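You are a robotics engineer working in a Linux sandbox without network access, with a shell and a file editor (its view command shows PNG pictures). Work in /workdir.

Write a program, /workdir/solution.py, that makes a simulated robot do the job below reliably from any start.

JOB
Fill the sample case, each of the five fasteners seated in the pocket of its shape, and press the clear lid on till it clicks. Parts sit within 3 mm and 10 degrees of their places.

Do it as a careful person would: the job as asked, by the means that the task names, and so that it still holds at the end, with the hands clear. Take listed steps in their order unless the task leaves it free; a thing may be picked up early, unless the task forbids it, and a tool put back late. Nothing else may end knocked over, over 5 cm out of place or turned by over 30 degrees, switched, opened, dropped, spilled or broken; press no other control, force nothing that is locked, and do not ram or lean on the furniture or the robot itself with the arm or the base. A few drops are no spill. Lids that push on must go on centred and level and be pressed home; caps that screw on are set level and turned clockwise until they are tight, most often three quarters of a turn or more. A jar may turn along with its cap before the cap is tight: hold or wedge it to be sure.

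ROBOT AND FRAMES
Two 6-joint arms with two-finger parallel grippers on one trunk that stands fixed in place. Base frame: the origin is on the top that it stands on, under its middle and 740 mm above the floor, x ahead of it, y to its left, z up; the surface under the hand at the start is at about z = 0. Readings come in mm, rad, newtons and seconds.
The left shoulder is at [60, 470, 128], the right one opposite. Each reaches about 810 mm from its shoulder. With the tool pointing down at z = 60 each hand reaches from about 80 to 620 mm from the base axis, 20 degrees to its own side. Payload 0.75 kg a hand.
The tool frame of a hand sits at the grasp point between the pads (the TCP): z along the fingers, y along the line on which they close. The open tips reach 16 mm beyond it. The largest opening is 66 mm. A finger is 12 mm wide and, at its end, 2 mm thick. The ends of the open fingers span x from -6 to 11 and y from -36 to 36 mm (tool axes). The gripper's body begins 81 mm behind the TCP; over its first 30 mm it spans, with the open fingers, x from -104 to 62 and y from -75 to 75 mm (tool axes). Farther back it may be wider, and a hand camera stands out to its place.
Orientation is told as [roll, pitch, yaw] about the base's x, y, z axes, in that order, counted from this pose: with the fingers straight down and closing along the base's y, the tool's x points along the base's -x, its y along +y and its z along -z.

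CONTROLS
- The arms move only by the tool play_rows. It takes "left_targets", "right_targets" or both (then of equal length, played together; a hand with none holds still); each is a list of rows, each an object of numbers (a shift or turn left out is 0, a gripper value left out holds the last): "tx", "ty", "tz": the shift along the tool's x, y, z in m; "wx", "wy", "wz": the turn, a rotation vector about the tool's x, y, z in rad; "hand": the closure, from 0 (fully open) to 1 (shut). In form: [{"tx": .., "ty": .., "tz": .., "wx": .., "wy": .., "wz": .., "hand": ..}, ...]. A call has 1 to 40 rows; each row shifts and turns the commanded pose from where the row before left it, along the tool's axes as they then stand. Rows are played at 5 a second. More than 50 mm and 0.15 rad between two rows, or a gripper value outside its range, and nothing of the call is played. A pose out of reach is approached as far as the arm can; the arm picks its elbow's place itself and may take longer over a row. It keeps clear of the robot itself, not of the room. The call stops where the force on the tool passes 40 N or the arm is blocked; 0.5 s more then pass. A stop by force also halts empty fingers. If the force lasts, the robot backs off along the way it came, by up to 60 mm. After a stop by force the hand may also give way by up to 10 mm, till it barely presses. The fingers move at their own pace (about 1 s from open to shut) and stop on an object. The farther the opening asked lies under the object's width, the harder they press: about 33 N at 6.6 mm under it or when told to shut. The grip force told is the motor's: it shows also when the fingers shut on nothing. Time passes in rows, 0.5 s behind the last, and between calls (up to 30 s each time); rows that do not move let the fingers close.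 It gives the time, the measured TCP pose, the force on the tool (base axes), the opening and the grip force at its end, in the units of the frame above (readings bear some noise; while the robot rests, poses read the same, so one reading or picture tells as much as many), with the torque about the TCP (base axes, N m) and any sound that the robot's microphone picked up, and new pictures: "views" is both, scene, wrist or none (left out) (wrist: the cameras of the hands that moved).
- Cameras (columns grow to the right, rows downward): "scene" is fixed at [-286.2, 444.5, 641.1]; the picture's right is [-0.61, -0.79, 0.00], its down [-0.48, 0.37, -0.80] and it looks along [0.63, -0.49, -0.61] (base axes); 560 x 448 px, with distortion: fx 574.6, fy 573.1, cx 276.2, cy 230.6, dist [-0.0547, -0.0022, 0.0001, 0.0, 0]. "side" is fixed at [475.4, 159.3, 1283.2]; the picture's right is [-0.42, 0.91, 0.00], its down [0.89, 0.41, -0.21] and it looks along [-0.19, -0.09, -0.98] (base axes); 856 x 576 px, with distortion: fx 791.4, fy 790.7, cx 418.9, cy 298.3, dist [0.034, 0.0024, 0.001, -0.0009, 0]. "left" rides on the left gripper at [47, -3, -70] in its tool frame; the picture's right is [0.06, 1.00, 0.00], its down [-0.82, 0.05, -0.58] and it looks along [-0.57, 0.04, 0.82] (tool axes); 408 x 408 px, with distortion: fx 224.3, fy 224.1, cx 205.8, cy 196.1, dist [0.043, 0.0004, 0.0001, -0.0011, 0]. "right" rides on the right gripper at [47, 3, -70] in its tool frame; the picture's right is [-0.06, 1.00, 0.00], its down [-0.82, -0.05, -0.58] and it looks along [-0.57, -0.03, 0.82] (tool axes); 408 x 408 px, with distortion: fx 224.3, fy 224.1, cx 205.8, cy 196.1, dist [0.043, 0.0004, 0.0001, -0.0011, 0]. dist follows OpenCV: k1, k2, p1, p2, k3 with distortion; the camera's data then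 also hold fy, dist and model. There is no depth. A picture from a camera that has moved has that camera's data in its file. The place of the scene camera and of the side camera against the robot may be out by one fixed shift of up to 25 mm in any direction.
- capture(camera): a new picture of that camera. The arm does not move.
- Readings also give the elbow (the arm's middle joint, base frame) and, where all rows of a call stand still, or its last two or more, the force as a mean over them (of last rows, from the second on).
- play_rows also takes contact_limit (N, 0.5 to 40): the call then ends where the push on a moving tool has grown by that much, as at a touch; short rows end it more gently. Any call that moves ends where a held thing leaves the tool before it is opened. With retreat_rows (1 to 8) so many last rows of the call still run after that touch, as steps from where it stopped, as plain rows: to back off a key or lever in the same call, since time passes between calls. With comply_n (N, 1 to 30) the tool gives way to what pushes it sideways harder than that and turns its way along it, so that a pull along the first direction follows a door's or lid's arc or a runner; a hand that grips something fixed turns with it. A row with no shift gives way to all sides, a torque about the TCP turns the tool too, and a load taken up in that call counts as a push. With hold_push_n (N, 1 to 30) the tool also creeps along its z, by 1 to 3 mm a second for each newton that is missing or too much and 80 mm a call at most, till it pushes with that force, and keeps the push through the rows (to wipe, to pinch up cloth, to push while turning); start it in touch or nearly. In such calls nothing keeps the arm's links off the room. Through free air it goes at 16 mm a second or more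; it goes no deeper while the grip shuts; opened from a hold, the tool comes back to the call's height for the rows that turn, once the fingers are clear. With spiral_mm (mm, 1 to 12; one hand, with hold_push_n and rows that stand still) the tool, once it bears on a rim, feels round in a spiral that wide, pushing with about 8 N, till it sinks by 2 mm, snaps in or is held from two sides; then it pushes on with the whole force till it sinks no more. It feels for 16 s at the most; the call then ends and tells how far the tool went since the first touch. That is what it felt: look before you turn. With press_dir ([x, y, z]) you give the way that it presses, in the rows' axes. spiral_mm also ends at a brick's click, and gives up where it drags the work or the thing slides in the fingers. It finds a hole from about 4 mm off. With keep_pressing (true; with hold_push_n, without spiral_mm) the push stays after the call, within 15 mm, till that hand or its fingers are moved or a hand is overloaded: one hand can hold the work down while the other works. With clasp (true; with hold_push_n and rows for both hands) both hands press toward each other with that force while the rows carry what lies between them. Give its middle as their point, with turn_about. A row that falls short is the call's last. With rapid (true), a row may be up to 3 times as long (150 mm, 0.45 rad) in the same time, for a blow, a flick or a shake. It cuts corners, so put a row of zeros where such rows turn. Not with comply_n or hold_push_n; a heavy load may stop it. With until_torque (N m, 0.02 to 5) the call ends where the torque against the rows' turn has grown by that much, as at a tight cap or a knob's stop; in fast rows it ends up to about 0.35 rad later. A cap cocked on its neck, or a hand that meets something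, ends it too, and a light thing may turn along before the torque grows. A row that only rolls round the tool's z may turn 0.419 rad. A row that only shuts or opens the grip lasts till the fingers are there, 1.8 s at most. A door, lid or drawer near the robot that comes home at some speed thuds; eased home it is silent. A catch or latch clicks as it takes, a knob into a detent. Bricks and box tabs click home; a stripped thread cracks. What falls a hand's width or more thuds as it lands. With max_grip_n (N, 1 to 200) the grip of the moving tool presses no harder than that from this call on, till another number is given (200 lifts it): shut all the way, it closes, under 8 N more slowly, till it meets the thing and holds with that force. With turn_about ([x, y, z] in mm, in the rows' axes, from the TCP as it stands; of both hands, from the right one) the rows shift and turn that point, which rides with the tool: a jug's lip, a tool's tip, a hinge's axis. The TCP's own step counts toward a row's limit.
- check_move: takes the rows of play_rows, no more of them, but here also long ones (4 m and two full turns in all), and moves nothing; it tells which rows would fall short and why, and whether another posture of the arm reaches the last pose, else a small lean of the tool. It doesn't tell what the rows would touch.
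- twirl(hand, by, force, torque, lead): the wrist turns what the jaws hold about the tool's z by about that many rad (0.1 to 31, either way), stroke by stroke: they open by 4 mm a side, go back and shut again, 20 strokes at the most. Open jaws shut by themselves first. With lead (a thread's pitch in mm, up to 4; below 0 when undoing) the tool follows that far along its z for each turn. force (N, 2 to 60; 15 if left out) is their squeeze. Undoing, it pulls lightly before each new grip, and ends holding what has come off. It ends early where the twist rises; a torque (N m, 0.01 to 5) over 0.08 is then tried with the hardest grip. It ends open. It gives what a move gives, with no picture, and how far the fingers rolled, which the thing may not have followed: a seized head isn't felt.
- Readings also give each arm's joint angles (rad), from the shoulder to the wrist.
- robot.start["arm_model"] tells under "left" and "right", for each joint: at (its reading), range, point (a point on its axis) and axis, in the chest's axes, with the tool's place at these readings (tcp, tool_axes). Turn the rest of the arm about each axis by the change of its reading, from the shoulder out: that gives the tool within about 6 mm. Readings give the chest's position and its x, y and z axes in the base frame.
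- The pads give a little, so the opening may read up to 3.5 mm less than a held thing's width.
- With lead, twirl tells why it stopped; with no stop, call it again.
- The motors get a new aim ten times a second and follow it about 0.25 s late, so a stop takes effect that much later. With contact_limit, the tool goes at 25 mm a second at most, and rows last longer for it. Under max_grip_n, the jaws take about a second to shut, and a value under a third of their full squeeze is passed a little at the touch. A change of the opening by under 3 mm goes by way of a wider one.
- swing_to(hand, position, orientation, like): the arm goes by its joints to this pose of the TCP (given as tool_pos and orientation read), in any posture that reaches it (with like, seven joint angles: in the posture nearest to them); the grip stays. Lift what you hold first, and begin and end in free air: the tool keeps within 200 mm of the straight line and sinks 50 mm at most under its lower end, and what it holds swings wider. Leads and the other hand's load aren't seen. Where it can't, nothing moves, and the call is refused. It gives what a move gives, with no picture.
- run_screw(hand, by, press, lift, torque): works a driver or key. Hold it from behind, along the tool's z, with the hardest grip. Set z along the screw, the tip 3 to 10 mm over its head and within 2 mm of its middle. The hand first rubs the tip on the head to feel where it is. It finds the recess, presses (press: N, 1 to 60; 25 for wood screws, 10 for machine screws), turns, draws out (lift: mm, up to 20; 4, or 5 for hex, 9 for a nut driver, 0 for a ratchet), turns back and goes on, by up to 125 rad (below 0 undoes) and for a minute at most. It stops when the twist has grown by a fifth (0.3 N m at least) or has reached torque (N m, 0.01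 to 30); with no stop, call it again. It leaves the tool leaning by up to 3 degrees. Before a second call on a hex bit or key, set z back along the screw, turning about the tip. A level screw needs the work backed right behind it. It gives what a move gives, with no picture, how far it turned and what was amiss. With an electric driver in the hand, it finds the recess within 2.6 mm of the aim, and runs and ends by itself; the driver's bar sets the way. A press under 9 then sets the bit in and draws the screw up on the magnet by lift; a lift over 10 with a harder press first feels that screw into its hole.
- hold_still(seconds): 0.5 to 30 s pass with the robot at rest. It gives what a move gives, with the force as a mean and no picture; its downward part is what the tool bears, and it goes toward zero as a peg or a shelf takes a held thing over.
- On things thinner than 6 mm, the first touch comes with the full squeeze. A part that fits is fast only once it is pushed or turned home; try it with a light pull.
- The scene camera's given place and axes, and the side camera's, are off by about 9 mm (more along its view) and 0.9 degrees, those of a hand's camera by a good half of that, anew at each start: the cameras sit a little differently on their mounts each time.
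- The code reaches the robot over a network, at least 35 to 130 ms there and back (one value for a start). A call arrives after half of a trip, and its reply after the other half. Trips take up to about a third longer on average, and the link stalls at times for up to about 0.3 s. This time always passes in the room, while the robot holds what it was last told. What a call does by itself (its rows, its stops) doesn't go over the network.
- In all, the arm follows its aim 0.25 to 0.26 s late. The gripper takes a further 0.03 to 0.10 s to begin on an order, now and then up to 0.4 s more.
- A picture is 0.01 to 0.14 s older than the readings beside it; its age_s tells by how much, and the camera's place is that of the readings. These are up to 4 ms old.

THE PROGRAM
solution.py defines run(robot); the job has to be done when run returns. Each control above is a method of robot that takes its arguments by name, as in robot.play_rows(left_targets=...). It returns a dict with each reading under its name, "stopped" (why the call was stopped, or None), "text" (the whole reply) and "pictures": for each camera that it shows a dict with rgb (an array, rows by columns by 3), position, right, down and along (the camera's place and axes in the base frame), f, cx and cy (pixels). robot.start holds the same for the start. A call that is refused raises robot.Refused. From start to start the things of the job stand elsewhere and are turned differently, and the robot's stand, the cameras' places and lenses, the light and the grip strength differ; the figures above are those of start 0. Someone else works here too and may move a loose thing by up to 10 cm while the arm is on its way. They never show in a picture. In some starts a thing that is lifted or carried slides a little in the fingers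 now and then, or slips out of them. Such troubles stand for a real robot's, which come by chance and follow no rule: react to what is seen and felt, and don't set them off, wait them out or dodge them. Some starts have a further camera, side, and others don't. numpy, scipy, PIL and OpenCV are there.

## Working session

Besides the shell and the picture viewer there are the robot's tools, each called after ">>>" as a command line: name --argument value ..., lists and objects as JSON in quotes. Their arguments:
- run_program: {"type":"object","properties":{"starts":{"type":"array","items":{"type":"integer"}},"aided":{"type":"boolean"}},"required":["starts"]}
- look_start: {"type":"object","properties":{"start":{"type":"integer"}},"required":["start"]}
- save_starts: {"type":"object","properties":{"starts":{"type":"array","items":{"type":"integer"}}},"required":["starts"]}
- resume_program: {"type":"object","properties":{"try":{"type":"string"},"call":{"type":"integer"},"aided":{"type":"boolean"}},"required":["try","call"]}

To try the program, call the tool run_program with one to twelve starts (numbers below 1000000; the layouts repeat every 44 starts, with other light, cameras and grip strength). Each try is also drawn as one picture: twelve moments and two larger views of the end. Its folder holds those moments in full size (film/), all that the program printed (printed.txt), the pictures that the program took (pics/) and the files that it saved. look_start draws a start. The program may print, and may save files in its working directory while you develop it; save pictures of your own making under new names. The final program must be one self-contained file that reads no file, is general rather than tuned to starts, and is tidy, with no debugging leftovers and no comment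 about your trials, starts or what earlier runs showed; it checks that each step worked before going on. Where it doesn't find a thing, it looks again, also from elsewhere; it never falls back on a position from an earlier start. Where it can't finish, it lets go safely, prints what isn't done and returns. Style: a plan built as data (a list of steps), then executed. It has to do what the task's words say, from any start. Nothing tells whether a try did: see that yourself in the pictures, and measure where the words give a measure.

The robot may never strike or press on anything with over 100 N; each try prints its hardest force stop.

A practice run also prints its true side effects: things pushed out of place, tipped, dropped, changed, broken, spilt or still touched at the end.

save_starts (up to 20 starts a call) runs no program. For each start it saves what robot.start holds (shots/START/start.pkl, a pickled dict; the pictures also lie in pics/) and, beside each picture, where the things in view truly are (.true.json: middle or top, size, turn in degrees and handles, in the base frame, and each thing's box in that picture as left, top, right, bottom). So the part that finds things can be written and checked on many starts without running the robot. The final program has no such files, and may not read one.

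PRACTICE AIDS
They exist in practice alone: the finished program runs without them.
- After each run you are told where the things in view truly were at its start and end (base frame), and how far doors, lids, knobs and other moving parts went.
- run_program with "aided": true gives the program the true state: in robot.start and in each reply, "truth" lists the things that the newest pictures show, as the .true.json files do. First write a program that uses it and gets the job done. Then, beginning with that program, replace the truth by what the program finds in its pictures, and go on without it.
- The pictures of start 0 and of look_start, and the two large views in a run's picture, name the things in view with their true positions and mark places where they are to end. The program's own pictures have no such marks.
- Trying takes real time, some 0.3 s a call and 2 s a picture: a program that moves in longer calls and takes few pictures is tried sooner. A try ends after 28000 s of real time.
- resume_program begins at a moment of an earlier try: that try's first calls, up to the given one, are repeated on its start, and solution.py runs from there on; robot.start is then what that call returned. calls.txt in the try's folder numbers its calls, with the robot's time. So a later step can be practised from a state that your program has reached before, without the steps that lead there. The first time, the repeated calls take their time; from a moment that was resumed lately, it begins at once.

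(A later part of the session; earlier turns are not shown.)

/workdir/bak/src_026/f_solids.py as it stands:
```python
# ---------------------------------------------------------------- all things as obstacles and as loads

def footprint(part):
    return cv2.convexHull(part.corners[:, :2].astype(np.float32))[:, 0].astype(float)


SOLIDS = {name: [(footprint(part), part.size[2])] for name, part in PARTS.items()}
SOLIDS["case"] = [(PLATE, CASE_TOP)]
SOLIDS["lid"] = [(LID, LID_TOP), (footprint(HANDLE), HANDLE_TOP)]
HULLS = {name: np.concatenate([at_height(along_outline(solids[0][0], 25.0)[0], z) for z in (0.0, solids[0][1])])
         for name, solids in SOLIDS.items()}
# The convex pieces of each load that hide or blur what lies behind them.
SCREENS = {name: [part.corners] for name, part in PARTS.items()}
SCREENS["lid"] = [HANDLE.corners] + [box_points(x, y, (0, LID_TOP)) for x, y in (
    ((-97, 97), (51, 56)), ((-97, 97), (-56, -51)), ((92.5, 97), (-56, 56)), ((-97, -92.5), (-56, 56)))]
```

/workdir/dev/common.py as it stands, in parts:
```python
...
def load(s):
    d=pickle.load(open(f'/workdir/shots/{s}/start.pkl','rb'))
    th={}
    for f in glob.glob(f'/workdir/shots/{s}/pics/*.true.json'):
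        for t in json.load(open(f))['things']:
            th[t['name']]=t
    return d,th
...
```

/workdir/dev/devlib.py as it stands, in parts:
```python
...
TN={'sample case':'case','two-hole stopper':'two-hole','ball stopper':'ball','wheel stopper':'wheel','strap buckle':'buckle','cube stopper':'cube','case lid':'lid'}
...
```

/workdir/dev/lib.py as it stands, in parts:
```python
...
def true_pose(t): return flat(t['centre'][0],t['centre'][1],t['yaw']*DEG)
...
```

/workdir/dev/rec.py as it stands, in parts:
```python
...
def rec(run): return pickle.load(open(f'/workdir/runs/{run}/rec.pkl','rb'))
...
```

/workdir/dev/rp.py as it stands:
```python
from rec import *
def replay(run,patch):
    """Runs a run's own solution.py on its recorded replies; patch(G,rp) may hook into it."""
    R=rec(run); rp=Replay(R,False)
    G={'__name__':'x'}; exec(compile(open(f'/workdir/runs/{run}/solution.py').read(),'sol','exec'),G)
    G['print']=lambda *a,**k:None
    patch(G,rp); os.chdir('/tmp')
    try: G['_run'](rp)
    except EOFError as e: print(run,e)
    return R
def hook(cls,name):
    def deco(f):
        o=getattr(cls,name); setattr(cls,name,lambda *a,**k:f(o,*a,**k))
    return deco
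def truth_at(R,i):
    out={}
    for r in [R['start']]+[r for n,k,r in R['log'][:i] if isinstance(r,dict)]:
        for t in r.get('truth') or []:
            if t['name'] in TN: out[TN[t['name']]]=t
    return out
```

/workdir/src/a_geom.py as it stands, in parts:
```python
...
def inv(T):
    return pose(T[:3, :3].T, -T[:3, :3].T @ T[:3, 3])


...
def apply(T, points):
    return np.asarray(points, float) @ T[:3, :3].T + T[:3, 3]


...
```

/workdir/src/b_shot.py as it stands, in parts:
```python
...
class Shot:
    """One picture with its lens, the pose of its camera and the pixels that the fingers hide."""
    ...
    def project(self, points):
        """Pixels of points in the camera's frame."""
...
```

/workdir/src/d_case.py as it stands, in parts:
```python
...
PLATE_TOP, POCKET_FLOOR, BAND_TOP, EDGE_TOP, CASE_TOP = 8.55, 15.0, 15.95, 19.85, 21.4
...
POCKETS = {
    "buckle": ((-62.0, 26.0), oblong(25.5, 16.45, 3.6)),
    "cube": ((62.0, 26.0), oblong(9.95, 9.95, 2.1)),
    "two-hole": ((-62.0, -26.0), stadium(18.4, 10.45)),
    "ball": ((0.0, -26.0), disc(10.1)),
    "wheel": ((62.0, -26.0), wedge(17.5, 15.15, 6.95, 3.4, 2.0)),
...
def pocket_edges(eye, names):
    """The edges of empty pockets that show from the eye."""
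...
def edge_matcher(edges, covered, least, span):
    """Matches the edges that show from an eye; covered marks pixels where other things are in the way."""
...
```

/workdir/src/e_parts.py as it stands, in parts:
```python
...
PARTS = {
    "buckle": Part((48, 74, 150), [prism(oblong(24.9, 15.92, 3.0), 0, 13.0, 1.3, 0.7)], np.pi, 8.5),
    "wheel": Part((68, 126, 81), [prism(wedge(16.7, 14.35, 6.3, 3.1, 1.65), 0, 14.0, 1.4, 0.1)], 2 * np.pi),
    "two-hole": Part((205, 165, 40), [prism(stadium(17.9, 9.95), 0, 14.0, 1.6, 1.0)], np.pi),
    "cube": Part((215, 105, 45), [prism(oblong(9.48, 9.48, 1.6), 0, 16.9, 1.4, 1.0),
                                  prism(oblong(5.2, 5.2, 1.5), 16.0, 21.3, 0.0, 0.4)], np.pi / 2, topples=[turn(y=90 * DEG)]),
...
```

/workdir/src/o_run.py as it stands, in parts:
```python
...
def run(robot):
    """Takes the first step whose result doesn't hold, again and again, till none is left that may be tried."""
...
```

View /workdir/view/a.png

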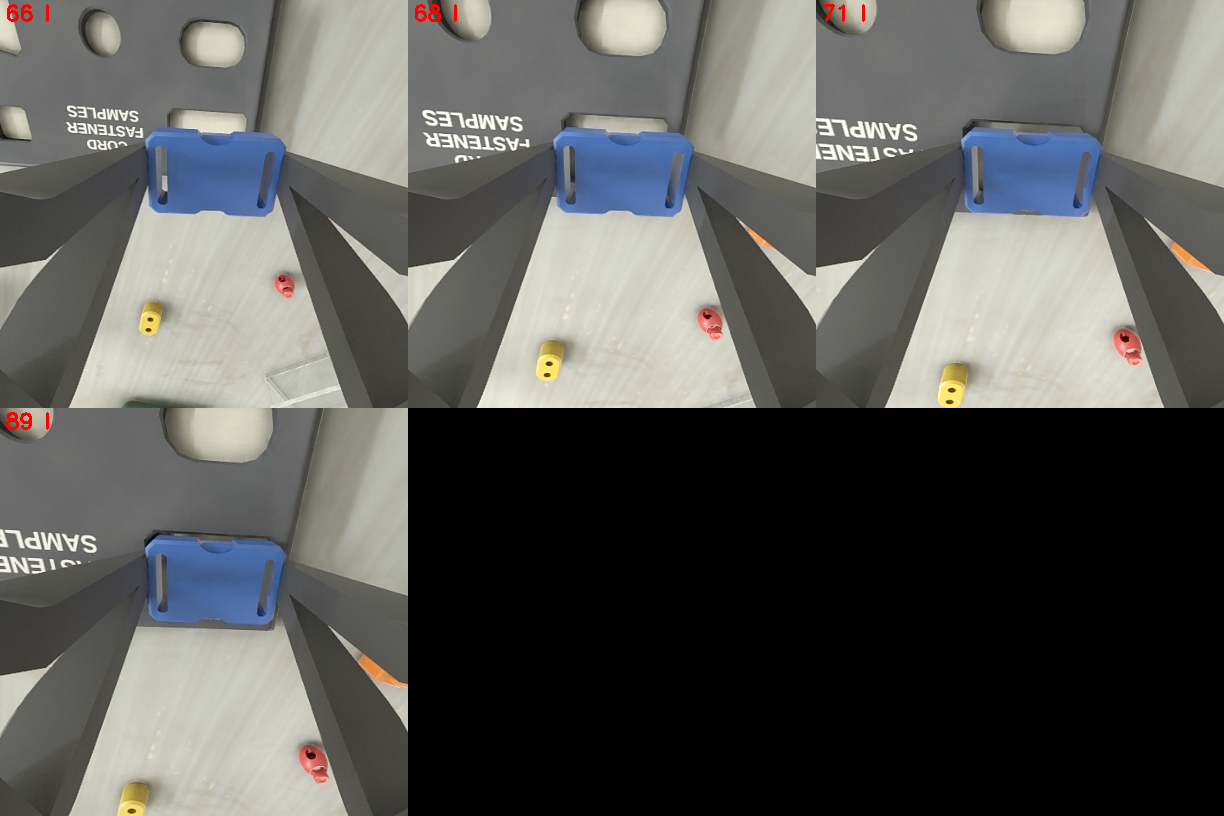

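```bash
cd /workdir/dev; cat ov.py; python ov.py ../runs/029_start18 71,89 case; cat t52.py
```

```text
"""Replays a run with the current sources (calls are not compared) and draws the last match of each fit at given calls."""
from rec import *
import sys
run=sys.argv[1]; calls=[int(c) for c in sys.argv[2].split(',')]; which=sys.argv[3] if len(sys.argv)>3 else 'case'
R=rec(run); rp=Replay(R,False)
src=open(f'/workdir/runs/{run}/solution.py').read()
G={'__name__':'x'}; exec(compile(src,'sol','exec'),G)
G['Rec'].save=lambda s:None
ofp=G['fit_pose']; ims={}
import inspect
def fp(views,guess,cov,reaches,start=None,noise=1.0):
    f=ofp(views,guess,cov,reaches,start,noise)
    fr=[x.function for x in inspect.stack()[:5]]
    kind='case' if 'fit_case' in fr else 'seat' if 'check_seat' in fr or 'seat' in fr else 'other'
    if rp.i in calls and kind==which and reaches[-1]<=2:
        good=[];bad=[];fo=[]
        for sh,m in views:
            p,n,px,ok=m(sh,f.T,2)
            here=sh.project(apply(f.T,p)); e=((px-here)*n).sum(1); g=ok&(np.abs(e)<.8)
            good+=list(here[g]); bad+=list(here[~g]); fo+=list(px[ok&~g])
        if rp.i not in ims or ims[rp.i][0]<f.good:
            im=draw(sh,[bad,good,fo],2); cv2.putText(im,'%d %.2f'%(rp.i,f.share),(5,25),0,.8,(0,0,255),2); ims[rp.i]=(f.good,im[:560])
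    return f
G['fit_pose']=fp
os.chdir('/tmp')
try: G['run'](rp)
except EOFError as e: print(e)
L=[v[1] for v in ims.values()]
while len(L)%2: L.append(L[0]*0)
cv2.imwrite('/workdir/view/a.png',np.vstack([np.hstack(L[i:i+2]) for i in range(0,len(L),2)]))
seat the buckle: the buckle isn't where it was
seat the buckle: the buckle doesn't go in
seat the buckle: the buckle doesn't go in
seat the buckle: the buckle doesn't go in
seat the buckle: the buckle doesn't go in
seat the buckle: the buckle doesn't go in
seat the buckle: the buckle doesn't go in
seat the buckle: the buckle doesn't go in
seat the wheel: the wheel doesn't go in
seat the wheel: the wheel doesn't go in
seat the wheel: the wheel doesn't go in
seat the wheel: the wheel doesn't go in
seat the wheel: the wheel doesn't go in
seat the wheel: the wheel doesn't go in
seat the wheel: the wheel doesn't go in
seat the wheel: the wheel doesn't go in
seat the two-hole: the two-hole doesn't go in
seat the two-hole: the two-hole doesn't go in
seat the two-hole: the two-hole doesn't go in
seat the two-hole: the two-hole doesn't go in
seat the two-hole: the two-hole doesn't go in
seat the two-hole: the two-hole doesn't go in
seat the two-hole: the two-hole doesn't go in
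seat the two-hole: the two-hole doesn't go in
seat the cube: the cube doesn't go in
seat the cube: the cube doesn't go in
seat the cube: the cube doesn't go in
seat the cube: the cube doesn't go in
seat the cube: the cube doesn't go in
seat the cube: the cube doesn't go in
seat the cube: the cube doesn't go in
seat the cube: the cube doesn't go in
seat the ball: the ball doesn't go in
seat the ball: the ball doesn't go in
seat the ball: the ball doesn't go in
seat the ball: the ball doesn't go in
seat the ball: the ball doesn't go in
seat the ball: the ball doesn't go in
seat the ball: the ball doesn't go in
seat the ball: the ball doesn't go in
Not done: seat the buckle; seat the wheel; seat the two-hole; seat the cube; seat the ball; check the filling; press the lid on
from rp import *
import sys
run=sys.argv[1]; end=int(sys.argv[2]); beg=int(sys.argv[3]) if len(sys.argv)>3 else 0
R=rec(run)
def patch(G,rp):
    @hook(G['World'],'learn')
    def _(o,W,exp,fit):
        if rp.i>end: raise EOFError('done')
        o(W,exp,fit)
        if rp.i<beg: return
        name=[n for n,s in W.slots.items() if n not in HANDS and exp[2][0,s][0]==1][0]
        h=[h for h in HANDS if np.abs(exp[2][:,W.slots[h]]).max()>0][0]
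        t=truth_at(R,rp.i).get(name); T=W.poses[name]
        print(rp.i,h[0],name,'%.2f/%d'%(fit.share,fit.good),'est %.0f %.0f %.0f %.0f°'%(*T[:3,3],yaw_of(T)/DEG),'true',t and (t['centre'],t['yaw']),'q',np.round(W.errors[h][:6]/DEG,1))
replay(run,patch)
```

View /workdir/view/a.png

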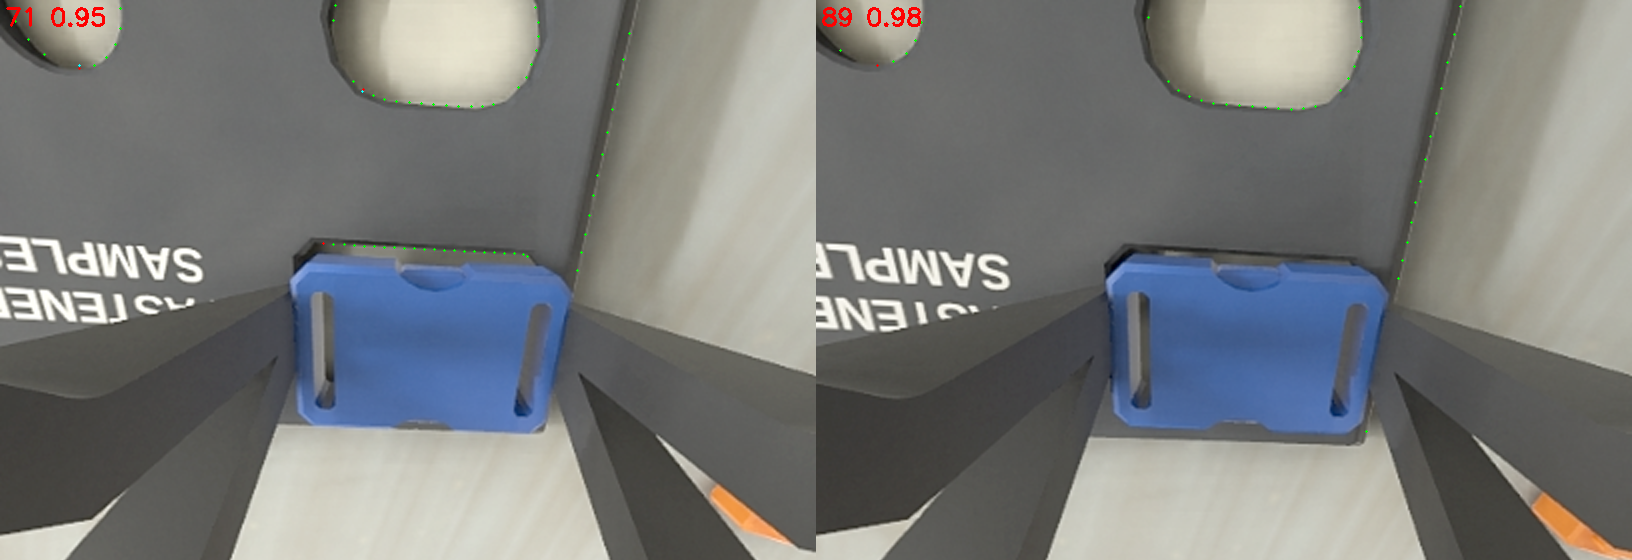

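```bash
cd /workdir; ls runs/029_start18 runs/029_start18/film | head -40; cat src/e_parts.py src/f_lid.py src/f_solids.py
```

```text
runs/029_start18:
calls.txt
exp.txt
film
film.png
pics
printed.txt
rec.pkl
solution.py

runs/029_start18/film:
00_0s.png
01_95s.png
02_234s.png
03_555s.png
04_841s.png
05_1273s.png
06_1922s.png
07_2364s.png
08_2910s.png
09_3577s.png
10_4398s.png
11_5134s.png
# ---------------------------------------------------------------- the fasteners (origin: middle of the underside)

def inset(outline, by):
    along = unit(np.roll(outline, -1, 0) - outline)
    after = along[:, ::-1] * (-1, 1)
    before = np.roll(after, 1, 0)
    return outline + by * (before + after) / (1 + (before * after).sum(1, keepdims=True))


def prism(outline, low, high, under, over):
    """The corners of an outline drawn up from low to high, with a chamfer under and over it."""
    layers = ((low, under), (low + under, 0.0), (high - over, 0.0), (high, over))
    return np.concatenate([at_height(inset(outline, by), z) for z, by in layers])


def globe(radius, middle, low, high):
    heights = middle + radius * np.sin(np.linspace(*np.arcsin((np.array([low, high]) - middle) / radius), 12))
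    return np.concatenate([at_height(disc(np.sqrt(radius ** 2 - (z - middle) ** 2), 36), z) for z in heights])


class Part:
    """A fastener: its hue, its convex pieces, the angle by which it repeats, and the turns by which it may topple."""

    def __init__(self, colour, pieces, period, notch=0.0, topples=()):
        self.colour, self.pieces, self.period, self.notch = np.array(colour, float), pieces, period, notch
        self.corners = np.concatenate(pieces)
        self.size = np.ptp(self.corners, axis=0)
        self.rests = [np.eye(4)] + [shift(z=-apply(T, self.corners)[:, 2].min()) @ T for T in topples]


PARTS = {
    "buckle": Part((48, 74, 150), [prism(oblong(24.9, 15.92, 3.0), 0, 13.0, 1.3, 0.7)], np.pi, 8.5),
    "wheel": Part((68, 126, 81), [prism(wedge(16.7, 14.35, 6.3, 3.1, 1.65), 0, 14.0, 1.4, 0.1)], 2 * np.pi),
    "two-hole": Part((205, 165, 40), [prism(stadium(17.9, 9.95), 0, 14.0, 1.6, 1.0)], np.pi),
    "cube": Part((215, 105, 45), [prism(oblong(9.48, 9.48, 1.6), 0, 16.9, 1.4, 1.0),
                                  prism(oblong(5.2, 5.2, 1.5), 16.0, 21.3, 0.0, 0.4)], np.pi / 2, topples=[turn(y=90 * DEG)]),
    "ball": Part((175, 58, 56), [globe(9.48, 9.0, 0.0, 17.3), prism(disc(4.7), 16.0, 21.5, 0.0, 0.4)], 0.0,
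                 topples=[turn(y=114 * DEG), turn(y=75 * DEG)]),
}
SUNK = CASE_TOP - POCKET_FLOOR + 0.5


def balanced(shot, around):
    """The picture with the table near a pose as neutral grey of brightness one."""
    view, known = shot.top_view(shot.rgb, around, (200, 200), 10.0)
    table = view[known] if known.sum() > 40 else shot.rgb[~shot.hidden]
    table = table[table.min(1) >= np.percentile(table.min(1), 60)]
    return shot.rgb / np.maximum(np.median(table, axis=0), 1.0).astype(np.float32)


def tint(image, colour):
    """How much of a colour each pixel of a balanced picture holds; grey, light or dark, holds none."""
    return image @ unit(colour - colour.mean()).astype(np.float32)


def silhouette(part, shot, T, spacing=1.5):
    """Points on a part's outline as the camera sees it, with their pixels and the outward normals there."""
    hulls = []
    for piece in part.pieces:
        pixels = shot.project(apply(T, piece))
        index = cv2.convexHull(pixels.astype(np.float32), returnPoints=False)[:, 0]
        hulls.append((piece[index], pixels[index]))
    found = []
    for corners, pixels in hulls:
        sides = np.roll(pixels, -1, 0) - pixels
        ends = np.r_[0, np.cumsum(np.linalg.norm(sides, axis=1))]
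        places = np.arange(0, ends[-1], spacing)
        side = np.searchsorted(ends, places, "right") - 1
        share = ((places - ends[side]) / np.diff(ends)[side])[:, None]
        points = corners[side] + share * (np.roll(corners, -1, 0) - corners)[side]
        seen = shot.project(apply(T, points))
        keep = np.abs(points[:, 0]) >= part.notch * (np.abs(points[:, 1]) > 10)
        for _, other in hulls:
            if other is not pixels:
                keep &= outside(other, seen) > 1.0
        found.append((points[keep], seen[keep], (unit(sides)[side, ::-1] * (1, -1))[keep]))
    return [np.concatenate(v) for v in zip(*found)]


def part_matcher(part, image, seated=False):
    """Matches a part's outline to where its colour ends. Seated, its foot is hidden."""
    colour = -100 * tint(image, part.colour)

    def match(shot, T, reach):
        points, pixels, normals = silhouette(part, shot, T)
        seen = shot.shows(pixels, 2) & shot.shows(pixels + 2 * normals, 2) & (points[:, 2] >= SUNK * seated)
        points, pixels, normals = points[seen], pixels[seen], normals[seen]
        offset, ok = find_steps(colour, pixels, normals, reach, 2.5)
        found = pixels + offset[:, None] * normals
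        return points, normals, found, ok & shot.shows(found)

    return match


def filling_matcher(name, place, image):
    """Matches a seated fastener as a mark on the case."""
    own = part_matcher(PARTS[name], image, True)

    def match(shot, T, reach):
        points, *rest = own(shot, T @ place, reach)
        return [values[::3] for values in (apply(place, points), *rest)]

    return match


# ---------------------------------------------------------------- the lid (origin: middle of its lower rim)

LID = oblong(96.8, 55.4, 2.0)
LID_TOP, HANDLE_TOP, RIM = 35.2, 50.7, 2.5
HANDLE = Part((60, 60, 60), [prism(oblong(23.8, 6.83, 1.3), LID_TOP, HANDLE_TOP, 0.3, 1.9)], np.pi)
RIM_LEVELS = (4.9, 33.2)


def find_lines(image, pixels, normals, widths, reach, least):
    """Offsets along the normals of bright lines of about these widths, and whether they stand out enough."""
    steps = np.arange(-reach - 1, reach + 1.01, 0.25)
    apart = normals * np.maximum(0.5 * widths + 1.2, 2.0)[:, None]
    near = normals * (0.22 * widths)[:, None]
    line = (profiles(image, pixels + near, normals, steps) + profiles(image, pixels - near, normals, steps)) / 2
    beside = np.maximum(profiles(image, pixels + apart, normals, steps), profiles(image, pixels - apart, normals, steps))
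    offset, height = peaks(ndimage.gaussian_filter1d(line - beside, 2.0, axis=1), steps, reach)
    return offset, height > least


def lid_matcher(shot):
    light = 100 * np.log(shot.grey + 10)

    def match(shot, T, reach):
        points, pixels, normals = silhouette(HANDLE, shot, T)
        offset, ok = find_steps(shot.grey, pixels, normals, reach, 4.0)
        found = [(points, normals, pixels, offset, ok)]
        xy, along = along_outline(LID, 4.0, 5.0)
        out = at_height(along[:, ::-1] * (1, -1), 0.0)
        lines = [(at_height(xy, z), *image_normals(shot, T, at_height(xy, z), at_height(along, 0.0), out)) for z in RIM_LEVELS]
        gap = np.abs(((lines[0][1] - lines[1][1]) * lines[1][2]).sum(1))
        for points, pixels, normals in lines:
            widths = 1.2 * RIM * shot.focal[0] / np.maximum(apply(T, points)[:, 2], 30.0)
            offset, ok = find_lines(light, pixels, normals, widths, reach, 3.0)
            found.append([v[gap > widths + 3] for v in (points, normals, pixels, offset, ok)])
        points, normals, pixels, offset, ok = (np.concatenate(v) for v in zip(*found))
        seen = shot.shows(pixels + 4 * normals, 2) & shot.shows(pixels - 4 * normals, 2)
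        return points[seen], normals[seen], (pixels + offset[:, None] * normals)[seen], ok[seen]

    return match


# ---------------------------------------------------------------- all things as obstacles and as loads

def outermost(points):
    """The few points that stand out farthest, all round."""
    return points[np.unique((points @ box_points(*[(-16, 16)] * 3).T).argmax(0))]


def slab(outline, top):
    return np.concatenate([at_height(np.r_[outline, along_outline(outline, 25.0, 5.0)[0]], z) for z in (0.0, top)])


SOLIDS = {name: [outermost(part.corners)] for name, part in PARTS.items()}
SOLIDS["case"] = [slab(PLATE, CASE_TOP)]
SOLIDS["lid"] = [slab(LID, LID_TOP), outermost(HANDLE.corners)]
HULLS = {name: solids[0] for name, solids in SOLIDS.items()}
# The convex pieces of each load that hide or blur what lies behind them.
SCREENS = {name: [part.corners] for name, part in PARTS.items()}
SCREENS["lid"] = [HANDLE.corners] + [box_points(x, y, (0, LID_TOP)) for x, y in (
    ((-97, 97), (51, 56)), ((-97, 97), (-56, -51)), ((92.5, 97), (-56, 56)), ((-97, -92.5), (-56, 56)))]


def raised(name, T):
    """Whether a thing at this pose lies on another."""
    return lowest(T, HULLS[name]) > 6
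```

```bash
cd /workdir; for s in 18 9; do echo == $s; grep -E "pick|opening|doesn't" -B1 runs/029_start$s/exp.txt | grep -E "pick |opening|sight" | cut -c1-150 | awk 'NR<=6 || NR%12<3' | head -40; done; grep -h opening runs/029_start10/exp.txt | cut -c1-70
```

```text
== 18
43   pick buckle left (302,3,0,29°) lean 0 r 526 t=50
47     opening 48.8  buck 1.00/140 buck 1.00/139 buck 0.00/0
52   pick buckle left (364,35,0,22°) lean 10 r 531 t=59
63     opening 48.8 [-0.36  2.96 -0.32  0.09 -0.07  0.04] buck 1.00/129 buck 1.00/129 buck 0.94/177 buck 0.99/146
154     sight [-0.91  1.25  5.55  0.65  0.17 -0.21] [-1.01  0.58  5.71  0.63  0.32 -0.07] F13 buck 0.99/145 case 0.95/36
172   pick buckle left (272,199,0,-180°) lean 0 r 344 t=190
406   pick buckle left (188,161,-0,-0°) lean 0 r 334 t=455
416     opening 30.7 [ 0.56  0.23 -0.73 -0.33  0.02 -0.33] buck 1.00/141 buck 1.00/141 buck 0.99/192 buck 0.98/193
495     sight [-0.35  0.05  5.11  0.18  0.34  0.40] [-0.50 -0.30  5.16  0.25  0.38  0.42] F19 buck 1.00/197 case 0.85/96
912   pick wheel left (422,257,0,-65°) lean 10 r 420 t=1027
924     opening 32.9 [-0.44  1.25  0.07  0.17  0.02 -0.38] whee 1.00/117 whee 1.00/117 whee 0.99/162 whee 0.98/124
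1013     sight [-0.41 -0.07  6.27 -0.21  0.37  0.83] [-0.29 -0.22  6.30 -0.18  0.42  0.92] F12 whee 0.87/110 case 0.90/83
1364   pick wheel left (149,120,0,120°) lean 10 r 361 t=1502
1376     opening 32.9 [-0.05 -0.35  0.47 -0.41 -0.12 -0.51] whee 0.73/91 whee 0.73/90 whee 0.71/115 whee 0.75/99
1451     sight [-0.30  0.10  5.78 -0.17  0.72  0.58] [-0.31 -0.16  5.83 -0.16  0.80  0.63] F14 whee 0.92/121 case 0.94/88
1857   pick two-hole left (210,52,-0,96°) lean 10 r 444 t=2019
1868     opening 18.9 [-0.65 -0.31 -0.29 -0.18  0.00 -0.46] two- 0.99/132 two- 1.00/133 two- 1.00/151 two- 1.00/102
1938     sight [ 0.39 -0.50  5.83  0.24 -0.02 -0.37] [ 0.25  0.06  5.87  0.24  0.04 -0.23] F15 two- 0.90/92 case 0.80/115
2321   pick two-hole left (270,316,-0,31°) lean 10 r 261 t=2514
2332     opening 18.9 [-0.44 -0.25 -0.18 -0.08  0.23 -0.75] two- 0.92/133 two- 0.92/133 two- 0.99/152 two- 0.91/94
2426     sight [ 0.64  0.03  5.65  0.69 -0.10  0.18] [ 0.78  0.24  5.79  0.62  0.12  0.16] F16 two- 0.93/95 case 0.79/116
2767   pick cube left (321,233,-0,-1°) lean 0 r 352 t=3008
2778     opening 17.8 [-0.31  0.30 -0.56  0.04 -0.86 -0.16] cube 0.81/83 cube 0.73/76 cube 0.65/67 cube 1.00/101 cube 1.00/115 cube 1.00/78
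2867     sight [-0.25 -0.91  5.08  0.34 -0.34 -0.07] [-0.65 -0.43  5.11  0.38 -0.44 -0.14] F12 cube 1.00/78 case 0.83/109
3243   pick cube left (189,79,-0,-1°) lean 0 r 412 t=3512
3255     opening 17.8 [-1.26  0.26 -0.56 -0.09 -0.98 -0.20] cube 0.81/83 cube 0.75/78 cube 0.65/68 cube 1.00/102 cube 1.00/118 cube 1.00/81
3345     sight [-1.64  0.41  5.26  0.53 -0.40 -0.54] [-1.54  0.67  5.28  0.41 -0.51 -0.57] F11 cube 1.00/82 case 0.82/130
3712   pick ball left (323,143,-0,-3°) lean 10 r 420 t=4008
3723     opening 17.4 [-2.33  0.37 -0.37  0.01  0.80  0.03] ball 0.85/58 ball 0.82/55 ball 0.81/55 ball 1.00/76 ball 1.00/87 ball 1.00/65
3800     sight [ 0.59  0.31  5.31 -0.43  0.13 -0.53] [ 0.63  0.26  5.35 -0.53  0.10 -0.52] F13 ball 1.00/64 case 0.86/77
4188   pick ball left (312,282,-0,60°) lean 10 r 314 t=4566
4200     opening 17.4 [-0.74  0.41 -0.18  0.09  0.52  0.01] ball 0.81/54 ball 0.73/60 ball 0.41/35 ball 1.00/76 ball 1.00/85 ball 1.00/60
4279     sight [ 0.40  0.18  6.06 -0.65 -0.90 -0.04] [ 0.49 -0.14  6.06 -0.68 -0.97 -0.06] F18 ball 1.00/61 case 0.85/77
== 9
40   pick buckle left (341,203,-0,99°) lean 20 r 387 t=50
51     opening 48.9 [-0.18  1.13 -0.59  0.21  0.09 -0.06] buck 0.96/176 buck 0.96/175 buck 1.00/222 buck 1.00/181
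133     sight [ 0.63  0.41  4.60  0.40 -0.01  0.89] [ 0.57  0.30  4.72  0.67  0.03  0.85] F9 buck 0.97/174 case 0.64/82
152   pick buckle left (245,338,0,0°) lean 20 r 227 t=184
163     opening 48.9 [-0.24 -0.15  0.15 -0.95 -0.12 -0.02] buck 0.97/182 buck 0.98/183 buck 0.97/219 buck 0.96/175
251     sight [-0.32 -0.64  5.47  0.30  0.33  1.51] [ 0.14 -0.67  5.56  0.43  0.42  1.55] F10 buck 0.98/180 case 0.63/79
492     sight [ 1.32  1.04  5.17  0.80 -0.92  0.47] [ 1.33  0.73  5.24  0.82 -0.90  0.48] F13 buck 0.92/164 case 0.55/80
509   pick buckle left (206,376,0,120°) lean 20 r 174 t=583
520     opening 48.9 [-0.19  0.64 -0.56 -0.28 -0.40 -0.33] buck 0.96/184 buck 0.96/184 buck 0.98/220 buck 0.93/170
917     sight [ 0.66  0.11  5.48  0.51 -0.37  1.33] [ 1.08  0.17  5.56  0.60 -0.34  1.30] F12 buck 0.99/178 case 0.58/82
935   pick wheel left (322,371,0,11°) lean 0 r 280 t=1070
947     opening 32.7 [-0.17 -0.92 -0.14  0.00 -0.22 -0.71] whee 0.97/131 whee 0.97/131 whee 0.99/181 whee 1.00/150
1582     opening 18.0 [-0.04  0.11 -0.26  0.04 -1.57  0.54] cube 0.29/32 cube 0.82/88 cube 0.76/83 cube 1.00/107 cube 0.99/126 cube 0.99/84
1667     sight [-0.60  1.14  4.15  0.15  0.10  0.20] [-0.49  0.65  4.42  0.34  0.45  0.02] F12 cube 1.00/87 case 0.99/67
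1687   pick cube left (126,137,0,-121°) lean 0 r 340 t=1939
47     opening 30.9 [ 1.55  0.17  0.97  0.55 -0.14  0.18] buck 1.00/12
102     opening 32.9 [ 0.09 -0.65 -0.46  0.27 -0.12  0.11] whee 0.98/1
150     opening 18.9 [-0.12  0.05  0.41 -0.04 -0.46  0.35] two- 1.00/9
195     opening 17.9 [-0.28  0.17 -0.86 -0.14 -0.97  0.20] cube 0.74/6
245     opening 17.2 [-0.03  0.05 -0.27  0.03  0.02 -0.23] ball 0.78/4
309     opening 13.3 [-1.46  0.13  0.91  0.06 -0.13 -0.26] lid 0.97/38
```

```bash
cd /workdir; python - <<'E'
import cv2
im=cv2.imread('runs/029_start18/film/01_95s.png'); im2=cv2.imread('runs/029_start18/film/09_3577s.png'); print(im.shape)
import numpy as np
cv2.imwrite('view/a.png',np.hstack([im,im2]))
E
ls shots | tr '\n' ' '; python - <<'E'
import json,glob
for s in (9,18,10,24,2):
    for f in sorted(glob.glob(f'/workdir/shots/{s}/pics/*scene.true.json')):
        d=json.load(open(f)); 
        L=d if isinstance(d,list) else d.get('things',d)
        print(s,[(t['name'][:12],t.get('size')) for t in L])
E
```

```text
(400, 640, 3)
0 1 10 11 12 13 14 15 16 17 18 19 2 20 21 22 23 24 25 26 27 28 29 3 30 31 32 33 34 35 36 37 38 39 4 40 41 42 43 5 6 7 8 9 9 [('sample case', [200.0, 118.0, 21.0]), ('two-hole sto', [36.0, 20.0, 14.0]), ('ball stopper', [19.0, 19.0, 21.0]), ('wheel stoppe', [34.0, 28.0, 14.0]), ('strap buckle', [50.0, 32.0, 13.0]), ('cube stopper', [19.0, 19.0, 21.0]), ('case lid', [193.0, 111.0, 50.0]), ('leaflet', [420.0, 193.0, 265.0]), ('dispenser fo', [130.0, 130.0, 98.0]), ('spool', [56.0, 53.0, 58.0]), ('empty spool', [56.0, 53.0, 58.0]), ('scrap tray', [140.0, 140.0, 25.0]), ('stock carton', [220.0, 140.0, 120.0]), ('stock carton', [180.0, 120.0, 100.0])]
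18 [('sample case', [200.0, 118.0, 21.0]), ('two-hole sto', [36.0, 20.0, 14.0]), ('ball stopper', [19.0, 19.0, 21.0]), ('wheel stoppe', [34.0, 28.0, 14.0]), ('strap buckle', [50.0, 32.0, 13.0]), ('cube stopper', [19.0, 19.0, 21.0]), ('case lid', [193.0, 111.0, 50.0]), ('leaflet', [420.0, 193.0, 265.0]), ('empty spool', [56.0, 53.0, 58.0]), ('spool', [56.0, 53.0, 58.0]), ('dispenser fo', [130.0, 130.0, 98.0]), ('scrap tray', [140.0, 140.0, 25.0]), ('stock carton', [180.0, 120.0, 100.0])]
10 [('sample case', [200.0, 118.0, 21.0]), ('two-hole sto', [36.0, 20.0, 14.0]), ('ball stopper', [19.0, 19.0, 21.0]), ('wheel stoppe', [34.0, 28.0, 14.0]), ('strap buckle', [50.0, 32.0, 13.0]), ('cube stopper', [19.0, 19.0, 21.0]), ('case lid', [193.0, 111.0, 50.0]), ('scrap tray', [140.0, 140.0, 25.0]), ('stock carton', [180.0, 120.0, 100.0])]
24 [('sample case', [200.0, 118.0, 21.0]), ('two-hole sto', [36.0, 20.0, 14.0]), ('ball stopper', [19.0, 19.0, 21.0]), ('wheel stoppe', [34.0, 28.0, 14.0]), ('strap buckle', [50.0, 32.0, 13.0]), ('cube stopper', [19.0, 19.0, 21.0]), ('case lid', [193.0, 111.0, 50.0]), ('scrap tray', [140.0, 140.0, 25.0]), ('stock carton', [180.0, 120.0, 100.0]), ('dispenser fo', [130.0, 130.0, 98.0])]
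2 [('sample case', [200.0, 118.0, 21.0]), ('two-hole sto', [36.0, 20.0, 14.0]), ('ball stopper', [19.0, 19.0, 21.0]), ('wheel stoppe', [34.0, 28.0, 14.0]), ('strap buckle', [50.0, 32.0, 13.0]), ('cube stopper', [19.0, 19.0, 21.0]), ('case lid', [193.0, 111.0, 50.0]), ('scrap tray', [140.0, 140.0, 25.0]), ('stock carton', [180.0, 120.0, 100.0])]
```

```bash
cd /workdir/dev; cat rec.py rp.py; cat t53.py; cat ../src/b_shot.py
```

```text
from lib import *
exec(open('/workdir/dev/devlib.py').read())
def rec(run): return pickle.load(open(f'/workdir/runs/{run}/rec.pkl','rb'))
def pics(R):
    return [(i+1,h,p) for i,(n,kw,r) in enumerate(R['log']) if isinstance(r,dict) for h,p in (r.get('pictures') or {}).items()]
def bgr(p,g=.7): return (255*(p['rgb'][...,::-1]/255)**g).astype(np.uint8)
class Replay:
    """Feeds recorded replies back to a program; raises EOFError when the calls differ or run out."""
    class Refused(Exception): pass
    def __init__(s,R,strict=True): s.start=R['start']; s.log=R['log']; s.i=0; s.strict=strict
    def __getattr__(s,name):
        def call(**kw):
            if s.i>=len(s.log): raise EOFError('end')
            n,k,r=s.log[s.i]
            if n!=name or (s.strict and set(k)!=set(kw)): raise EOFError(f'call {s.i+1}: {n} {list(k)} vs {name} {list(kw)}')
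            s.i+=1
            if isinstance(r,str): raise s.Refused(r)
            return r
        return call
def aims(R,h):
    """(call, aims per row, joints after) by dead reckoning"""
    C=Chain(R['start'],h); T=tool_reading(R['start'],h); out=[]
    for i,(n,kw,r) in enumerate(R['log']):
        if n=='play_rows' and h+'_targets' in kw:
            qs=[]
            for row in kw[h+'_targets']:
                T=T@from_vector(np.array([row.get(k,0) for k in ('tx','ty','tz','wx','wy','wz')])*[1000,1000,1000,1,1,1]); qs.append(C.inverse(T))
            out.append((i+1,np.array(qs),C.inverse(tool_reading(r,h)),r))
            if r['stopped']: T=tool_reading(r,h)
    return C,out
from rec import *
def replay(run,patch):
    """Runs a run's own solution.py on its recorded replies; patch(G,rp) may hook into it."""
    R=rec(run); rp=Replay(R,False)
    G={'__name__':'x'}; exec(compile(open(f'/workdir/runs/{run}/solution.py').read(),'sol','exec'),G)
    G['print']=lambda *a,**k:None
    patch(G,rp); os.chdir('/tmp')
    try: G['_run'](rp)
    except EOFError as e: print(run,e)
    return R
def hook(cls,name):
    def deco(f):
        o=getattr(cls,name); setattr(cls,name,lambda *a,**k:f(o,*a,**k))
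    return deco
def truth_at(R,i):
    out={}
    for r in [R['start']]+[r for n,k,r in R['log'][:i] if isinstance(r,dict)]:
        for t in r.get('truth') or []:
            if t['name'] in TN: out[TN[t['name']]]=t
    return out
from rp import *
import sys
rows={}
for d in sum((sorted(glob.glob(f'/workdir/runs/{p}_*')) for p in sys.argv[1:]),[]):
    R=rec(os.path.basename(d))
    for n in R['notes']:
        if n['name']!='case' or not n['loads'] or n['share']<.55: continue
        r=R['log'][n['i']-1][2]; tr={TN.get(t['name']):t for t in r.get('truth') or []}
        name,L=n['loads'][0]
        if name not in tr or 'case' not in tr: continue
        h=25.35 if name=='lid' else PARTS[name].size[2]/2
        est=apply(inv(n['T'])@L,(0,0,h))
        tru=apply(inv(true_pose(tr['case'])),tr[name]['centre'])
        if tru[2]>75 or np.linalg.norm(est-tru)>6: continue
        eye=inv(n['T'])[:3,3]; u=unit((eye-est)[:2]); e=est-tru
        rows.setdefault((name,tru[2]-h<32),[]).append((e[:2]@u,np.cross(u,e[:2]),e[2],e[0],e[1]))
for k in sorted(rows): a=np.array(rows[k]); print(k,len(a),'toward eye, side, z, x, y: mean',a.mean(0),'sd',a.std(0))
# ---------------------------------------------------------------- pictures

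class Shot:
    """One picture with its lens, the pose of its camera and the pixels that the fingers hide."""

    def __init__(self, picture):
        self.rgb = np.asarray(picture["rgb"], np.float32)
        self.grey = self.rgb.mean(2)
        self.size = np.array(self.grey.shape[::-1])
        self.focal = np.array([picture["f"], picture.get("fy", picture["f"])], float)
        self.centre = np.array([picture["cx"], picture["cy"]], float)
        self.dist = np.array(picture.get("dist", np.zeros(5)), float)
        axes = np.array([picture["right"], picture["down"], picture["along"]], float).T
        self.pose = pose(Rotation.from_matrix(axes).as_matrix(), picture["position"])
        self.hidden = np.zeros(self.grey.shape, bool)

    def project(self, points):
        """Pixels of points in the camera's frame."""
        xy = np.clip(points[..., :2] / np.maximum(points[..., 2:], 1e-3), -2.0, 2.0)
        x, y = xy[..., 0], xy[..., 1]
        k1, k2, p1, p2, k3 = self.dist
        r2 = np.minimum(x * x + y * y, 2.5)
        gain = 1 + r2 * (k1 + r2 * (k2 + r2 * k3))
        bent = np.stack([x * gain + 2 * p1 * x * y + p2 * (r2 + 2 * x * x),
                         y * gain + p1 * (r2 + 2 * y * y) + 2 * p2 * x * y], -1)
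        return bent * self.focal + self.centre

    def rays(self, pixels):
        """Directions in the camera's frame, with a depth of one."""
        bent = (np.asarray(pixels, float).reshape(-1, 1, 2) - self.centre) / self.focal
        return at_height(cv2.undistortPoints(bent, np.eye(3), self.dist)[:, 0], 1.0)

    def on_plane(self, pixels, z):
        """Where the rays of pixels meet the level z of the base frame."""
        rays = self.rays(pixels) @ self.pose[:3, :3].T
        eye = self.pose[:3, 3]
        return eye + rays * ((z - eye[2]) / np.minimum(rays[:, 2:], -0.05))

    def shows(self, pixels, margin=1.0):
        inside = ((pixels >= margin) & (pixels <= self.size - 1 - margin)).all(-1)
        index = np.clip(np.rint(pixels), 0, self.size - 1).astype(int)
        return inside & ~self.hidden[index[..., 1], index[..., 0]]

    def hide(self, points):
        """Marks what lies behind a convex thing, given by points in the camera's frame."""
        mask = np.zeros(self.grey.shape, np.uint8)
        cv2.fillConvexPoly(mask, cv2.convexHull(np.rint(self.project(points)).astype(np.int32)), 1)
        self.hidden = self.hidden | (cv2.dilate(mask, np.ones((5, 5))) > 0)

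    def top_view(self, image, frame, half, step):
        """The image redrawn on the plane z = 0 of a frame (rows along its y), and where that is known."""
        x, y = np.meshgrid(*(np.arange(-h, h + step / 2, step) for h in half))
        pixels = self.project(apply(inv(self.pose) @ frame, at_height(np.stack([x, y], -1), 0.0)))
        return sample(image, pixels), self.shows(pixels)


def sample(image, pixels):
    if pixels.size == 0:
        return np.zeros(pixels.shape[:-1] + image.shape[2:], np.float32)
    rows = pixels.astype(np.float32).reshape(len(pixels), -1, 2)
    values = cv2.remap(image, rows[..., 0], rows[..., 1], cv2.INTER_LINEAR, borderMode=cv2.BORDER_REPLICATE)
    return values.reshape(pixels.shape[:-1] + image.shape[2:])


def profiles(image, pixels, normals, steps, span=1):
    """The image across an edge at each pixel, smoothed along the edge by so many pixels each way."""
    across = pixels[:, None] + steps[None, :, None] * normals[:, None]
    side = (normals[:, ::-1] * (1, -1))[:, None]
    return np.mean([sample(image, across + k * side) for k in range(-span, span + 1)], axis=0)


def peaks(score, steps, reach):
    """Place and height of each row's peak; of two peaks the one nearer the middle is favoured."""
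    top = np.zeros(score.shape, bool)
    top[:, 1:-1] = (score[:, 1:-1] >= score[:, :-2]) & (score[:, 1:-1] > score[:, 2:])
    top &= np.abs(steps) <= reach
    best = np.where(top, score * (1 - 0.5 * (steps / reach) ** 2), -np.inf).argmax(1).clip(1, len(steps) - 2)
    rows = np.arange(len(score))
    a, b, c = score[rows, best - 1], score[rows, best], score[rows, best + 1]
    nudge = 0.5 * (a - c) / np.minimum(a - 2 * b + c, -1e-6)
    return steps[best] + np.clip(nudge, -1, 1) * (steps[1] - steps[0]), np.where(top[rows, best], b, 0.0)


def find_steps(image, pixels, normals, reach, least, span=1):
    """Offsets along the normals at which the image rises most, and whether it rises enough."""
    steps = np.arange(-reach - 2, reach + 2.01, 0.25)
    slope = 4 * ndimage.gaussian_filter1d(profiles(image, pixels, normals, steps, span), 2.5, axis=1, order=1)
    offset, height = peaks(slope, steps, reach)
    return offset, height > least


def image_normals(shot, T, points, directions, outward):
    """Pixels of edge points, and the edges' normals in the picture, on the side of the outward vectors."""
    pixels = shot.project(apply(T, points))
    along = unit(shot.project(apply(T, points + 0.1 * directions)) - pixels)
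    normals = along[:, ::-1] * (1, -1)
    side = ((shot.project(apply(T, points + 0.1 * outward)) - pixels) * normals).sum(1)
    return pixels, normals * np.where(side < 0, -1, 1)[:, None]


class Fit:
    """A fitted pose, with its covariance (in its own frame) and how many edge points bear it out."""

    def __init__(self, T, cov, good, sought):
        self.T, self.cov, self.good = T, cov, good
        self.share = good / max(sought, 1)


def fit_pose(views, guess, cov, reaches, start=None, noise=1.0):
    """Fits a model's pose in the camera's frame to edges, against a guess with a covariance.

    A view is (shot, match), where match(shot, T, reach) gives model points, their edges' normals,
    the pixels found and which were found.
    """
    T = guess if start is None else start
    prior = np.linalg.inv(cov)
    info, good, sought = prior, 0, 0
    for reach in reaches:
        found = [(shot, *match(shot, T, reach)) for shot, match in views]
        sought = sum(len(item[-1]) for item in found)
        scale = max(0.35 * reach, 0.5)
        for _ in range(3):
            rows, errors = [], []
            for shot, points, normals, pixels, ok in found:
                points, normals = points[ok], normals[ok]
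                here = shot.project(apply(T, points))
                slopes = np.stack([((shot.project(apply(T, points + 0.01 * axis)) - here) * normals).sum(1)
                                   for axis in np.eye(3)], 1) / 0.01
                rows.append(np.c_[slopes, np.cross(points, slopes)])
                errors.append(((pixels[ok] - here) * normals).sum(1))
            rows, errors = np.concatenate(rows), np.concatenate(errors)
            weights = 1 / (1 + (errors / scale) ** 2) ** 2 / (noise * max(1.0, scale)) ** 2
            info = prior + rows.T @ (rows * weights[:, None])
            T = T @ from_vector(np.linalg.solve(info, rows.T @ (weights * errors) - prior @ to_vector(inv(guess) @ T)))
            good = int((np.abs(errors) < 0.8).sum())
    return Fit(T, np.linalg.inv(info), good, sought)
```

```bash
cd /workdir/dev; cat > t57.py <<'E'
"""Pocket edge residuals (mm, + = pocket smaller than the model) per run; in-hand est-vs-truth per run."""
from rp import *
import sys
for d in sum((sorted(glob.glob(f'/workdir/runs/{p}_*')) for p in sys.argv[1:]),[]):
    R=rec(os.path.basename(d)); res={}; bias=[]; cnt=0
    for n in R['notes']:
        if n['name']!='case' or n['share']<.6: continue
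        r=R['log'][n['i']-1][2]
        tr={TN.get(t['name']):t for t in r.get('truth') or []}
        if n['loads'] and n['loads'][0][0] in tr and 'case' in tr and n['loads'][0][0]!='lid':
            name,L=n['loads'][0]; h=PARTS[name].size[2]/2
            est=apply(inv(n['T'])@L,(0,0,h)); tru=apply(inv(true_pose(tr['case'])),tr[name]['centre'])
            if tru[2]<45 and np.linalg.norm(est-tru)<6: bias.append(np.r_[est-tru,tru[:2]-POCKETS[name][0]])
        if cnt>40: continue
        sh=Shot(list(r['pictures'].values())[0]); sh.hidden=np.unpackbits(n['hidden'])[:sh.grey.size].reshape(sh.grey.shape)>0
        T=n['T']; eye=inv(T)[:3,3]
        if eye[2]>190: continue
        cnt+=1
        for p in POCKETS:
            if p in n['seated']: continue
            m=edge_matcher(lambda e:pocket_edges(e,[p]),np.zeros(sh.grey.shape,np.uint8),3.5,1)
            P,N,px,ok=m(sh,T,2)
            if ok.sum()<8: continue
            e=((px-sh.project(apply(T,P)))*N).sum(1)*apply(T,P)[:,2]/sh.focal[0]
            for lev in (BAND_TOP,EDGE_TOP): res.setdefault((p,lev),[]).extend(e[ok&(P[:,2]==lev)])
    b=np.array(bias)
    print(os.path.basename(d),' '.join('%s%.0f %.2f'%(k[0][:3],k[1],np.median(v)) for k,v in sorted(res.items()) if len(v)>20)); print('     bias',len(b),np.round(b.mean(0),2),np.round(b.std(0),2))
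E
timeout 500 python t57.py 029
```

```text
029_start10 bal16 -0.00 bal20 -0.07 cub16 0.28 cub20 0.02 two16 0.19 two20 0.02 whe16 0.35 whe20 -0.01
     bias 11 [ 0.   -0.03  0.46  0.07  0.24] [0.29 0.36 0.92 1.23 0.89]
029_start11 bal16 0.02 bal20 -0.07 cub16 0.23 cub20 0.01 two16 0.06 two20 0.02 whe16 -0.05 whe20 -0.05
     bias 10 [-0.08 -0.06  0.1   0.3   0.2 ] [0.73 0.55 0.51 0.78 0.93]
029_start13 bal16 0.09 bal20 -0.01 buc20 0.01 cub16 0.37 cub20 0.03 two16 0.14 two20 0.08 whe16 0.34 whe20 -0.07
     bias 10 [-0.03  0.2   0.34  0.31 -0.23] [0.52 0.55 0.33 0.83 0.72]
029_start14 bal16 0.03 bal20 0.05 buc20 -0.04 cub16 0.30 cub20 0.13 two16 0.08 two20 0.06 whe16 0.18 whe20 0.09
     bias 17 [-0.31 -0.12  0.27  0.37  0.36] [0.48 0.36 0.61 0.78 1.  ]
029_start18 bal16 -0.02 bal20 -0.06 buc16 -0.16 buc20 -0.02 cub16 1.00 cub20 0.02 two16 0.06 two20 0.01
     bias 269 [-0.02 -0.09 -0.01 -0.01  0.98] [0.57 0.56 0.58 1.18 1.64]
029_start24 bal16 0.02 bal20 -0.05 buc16 -0.00 buc20 -0.03 cub16 -0.16 two16 0.30 two20 0.02 whe16 0.07 whe20 0.03
     bias 11 [-0.03  0.17  0.34  0.44 -0.59] [0.45 0.84 0.58 1.58 0.97]
029_start30 bal16 -0.11 bal20 -0.06 cub16 0.05 cub20 0.01 two16 0.07 two20 -0.04 whe16 0.13 whe20 0.01
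     bias 20 [-0.1   0.08  1.29  0.44 -0.54] [0.54 0.51 1.23 1.51 1.24]
029_start9 buc16 -0.07 buc20 0.01 two16 0.42 two20 0.12 whe16 0.11 whe20 -0.00
     bias 97 [0.1  0.16 0.62 0.29 0.57] [0.45 0.54 0.37 1.16 1.02]
```

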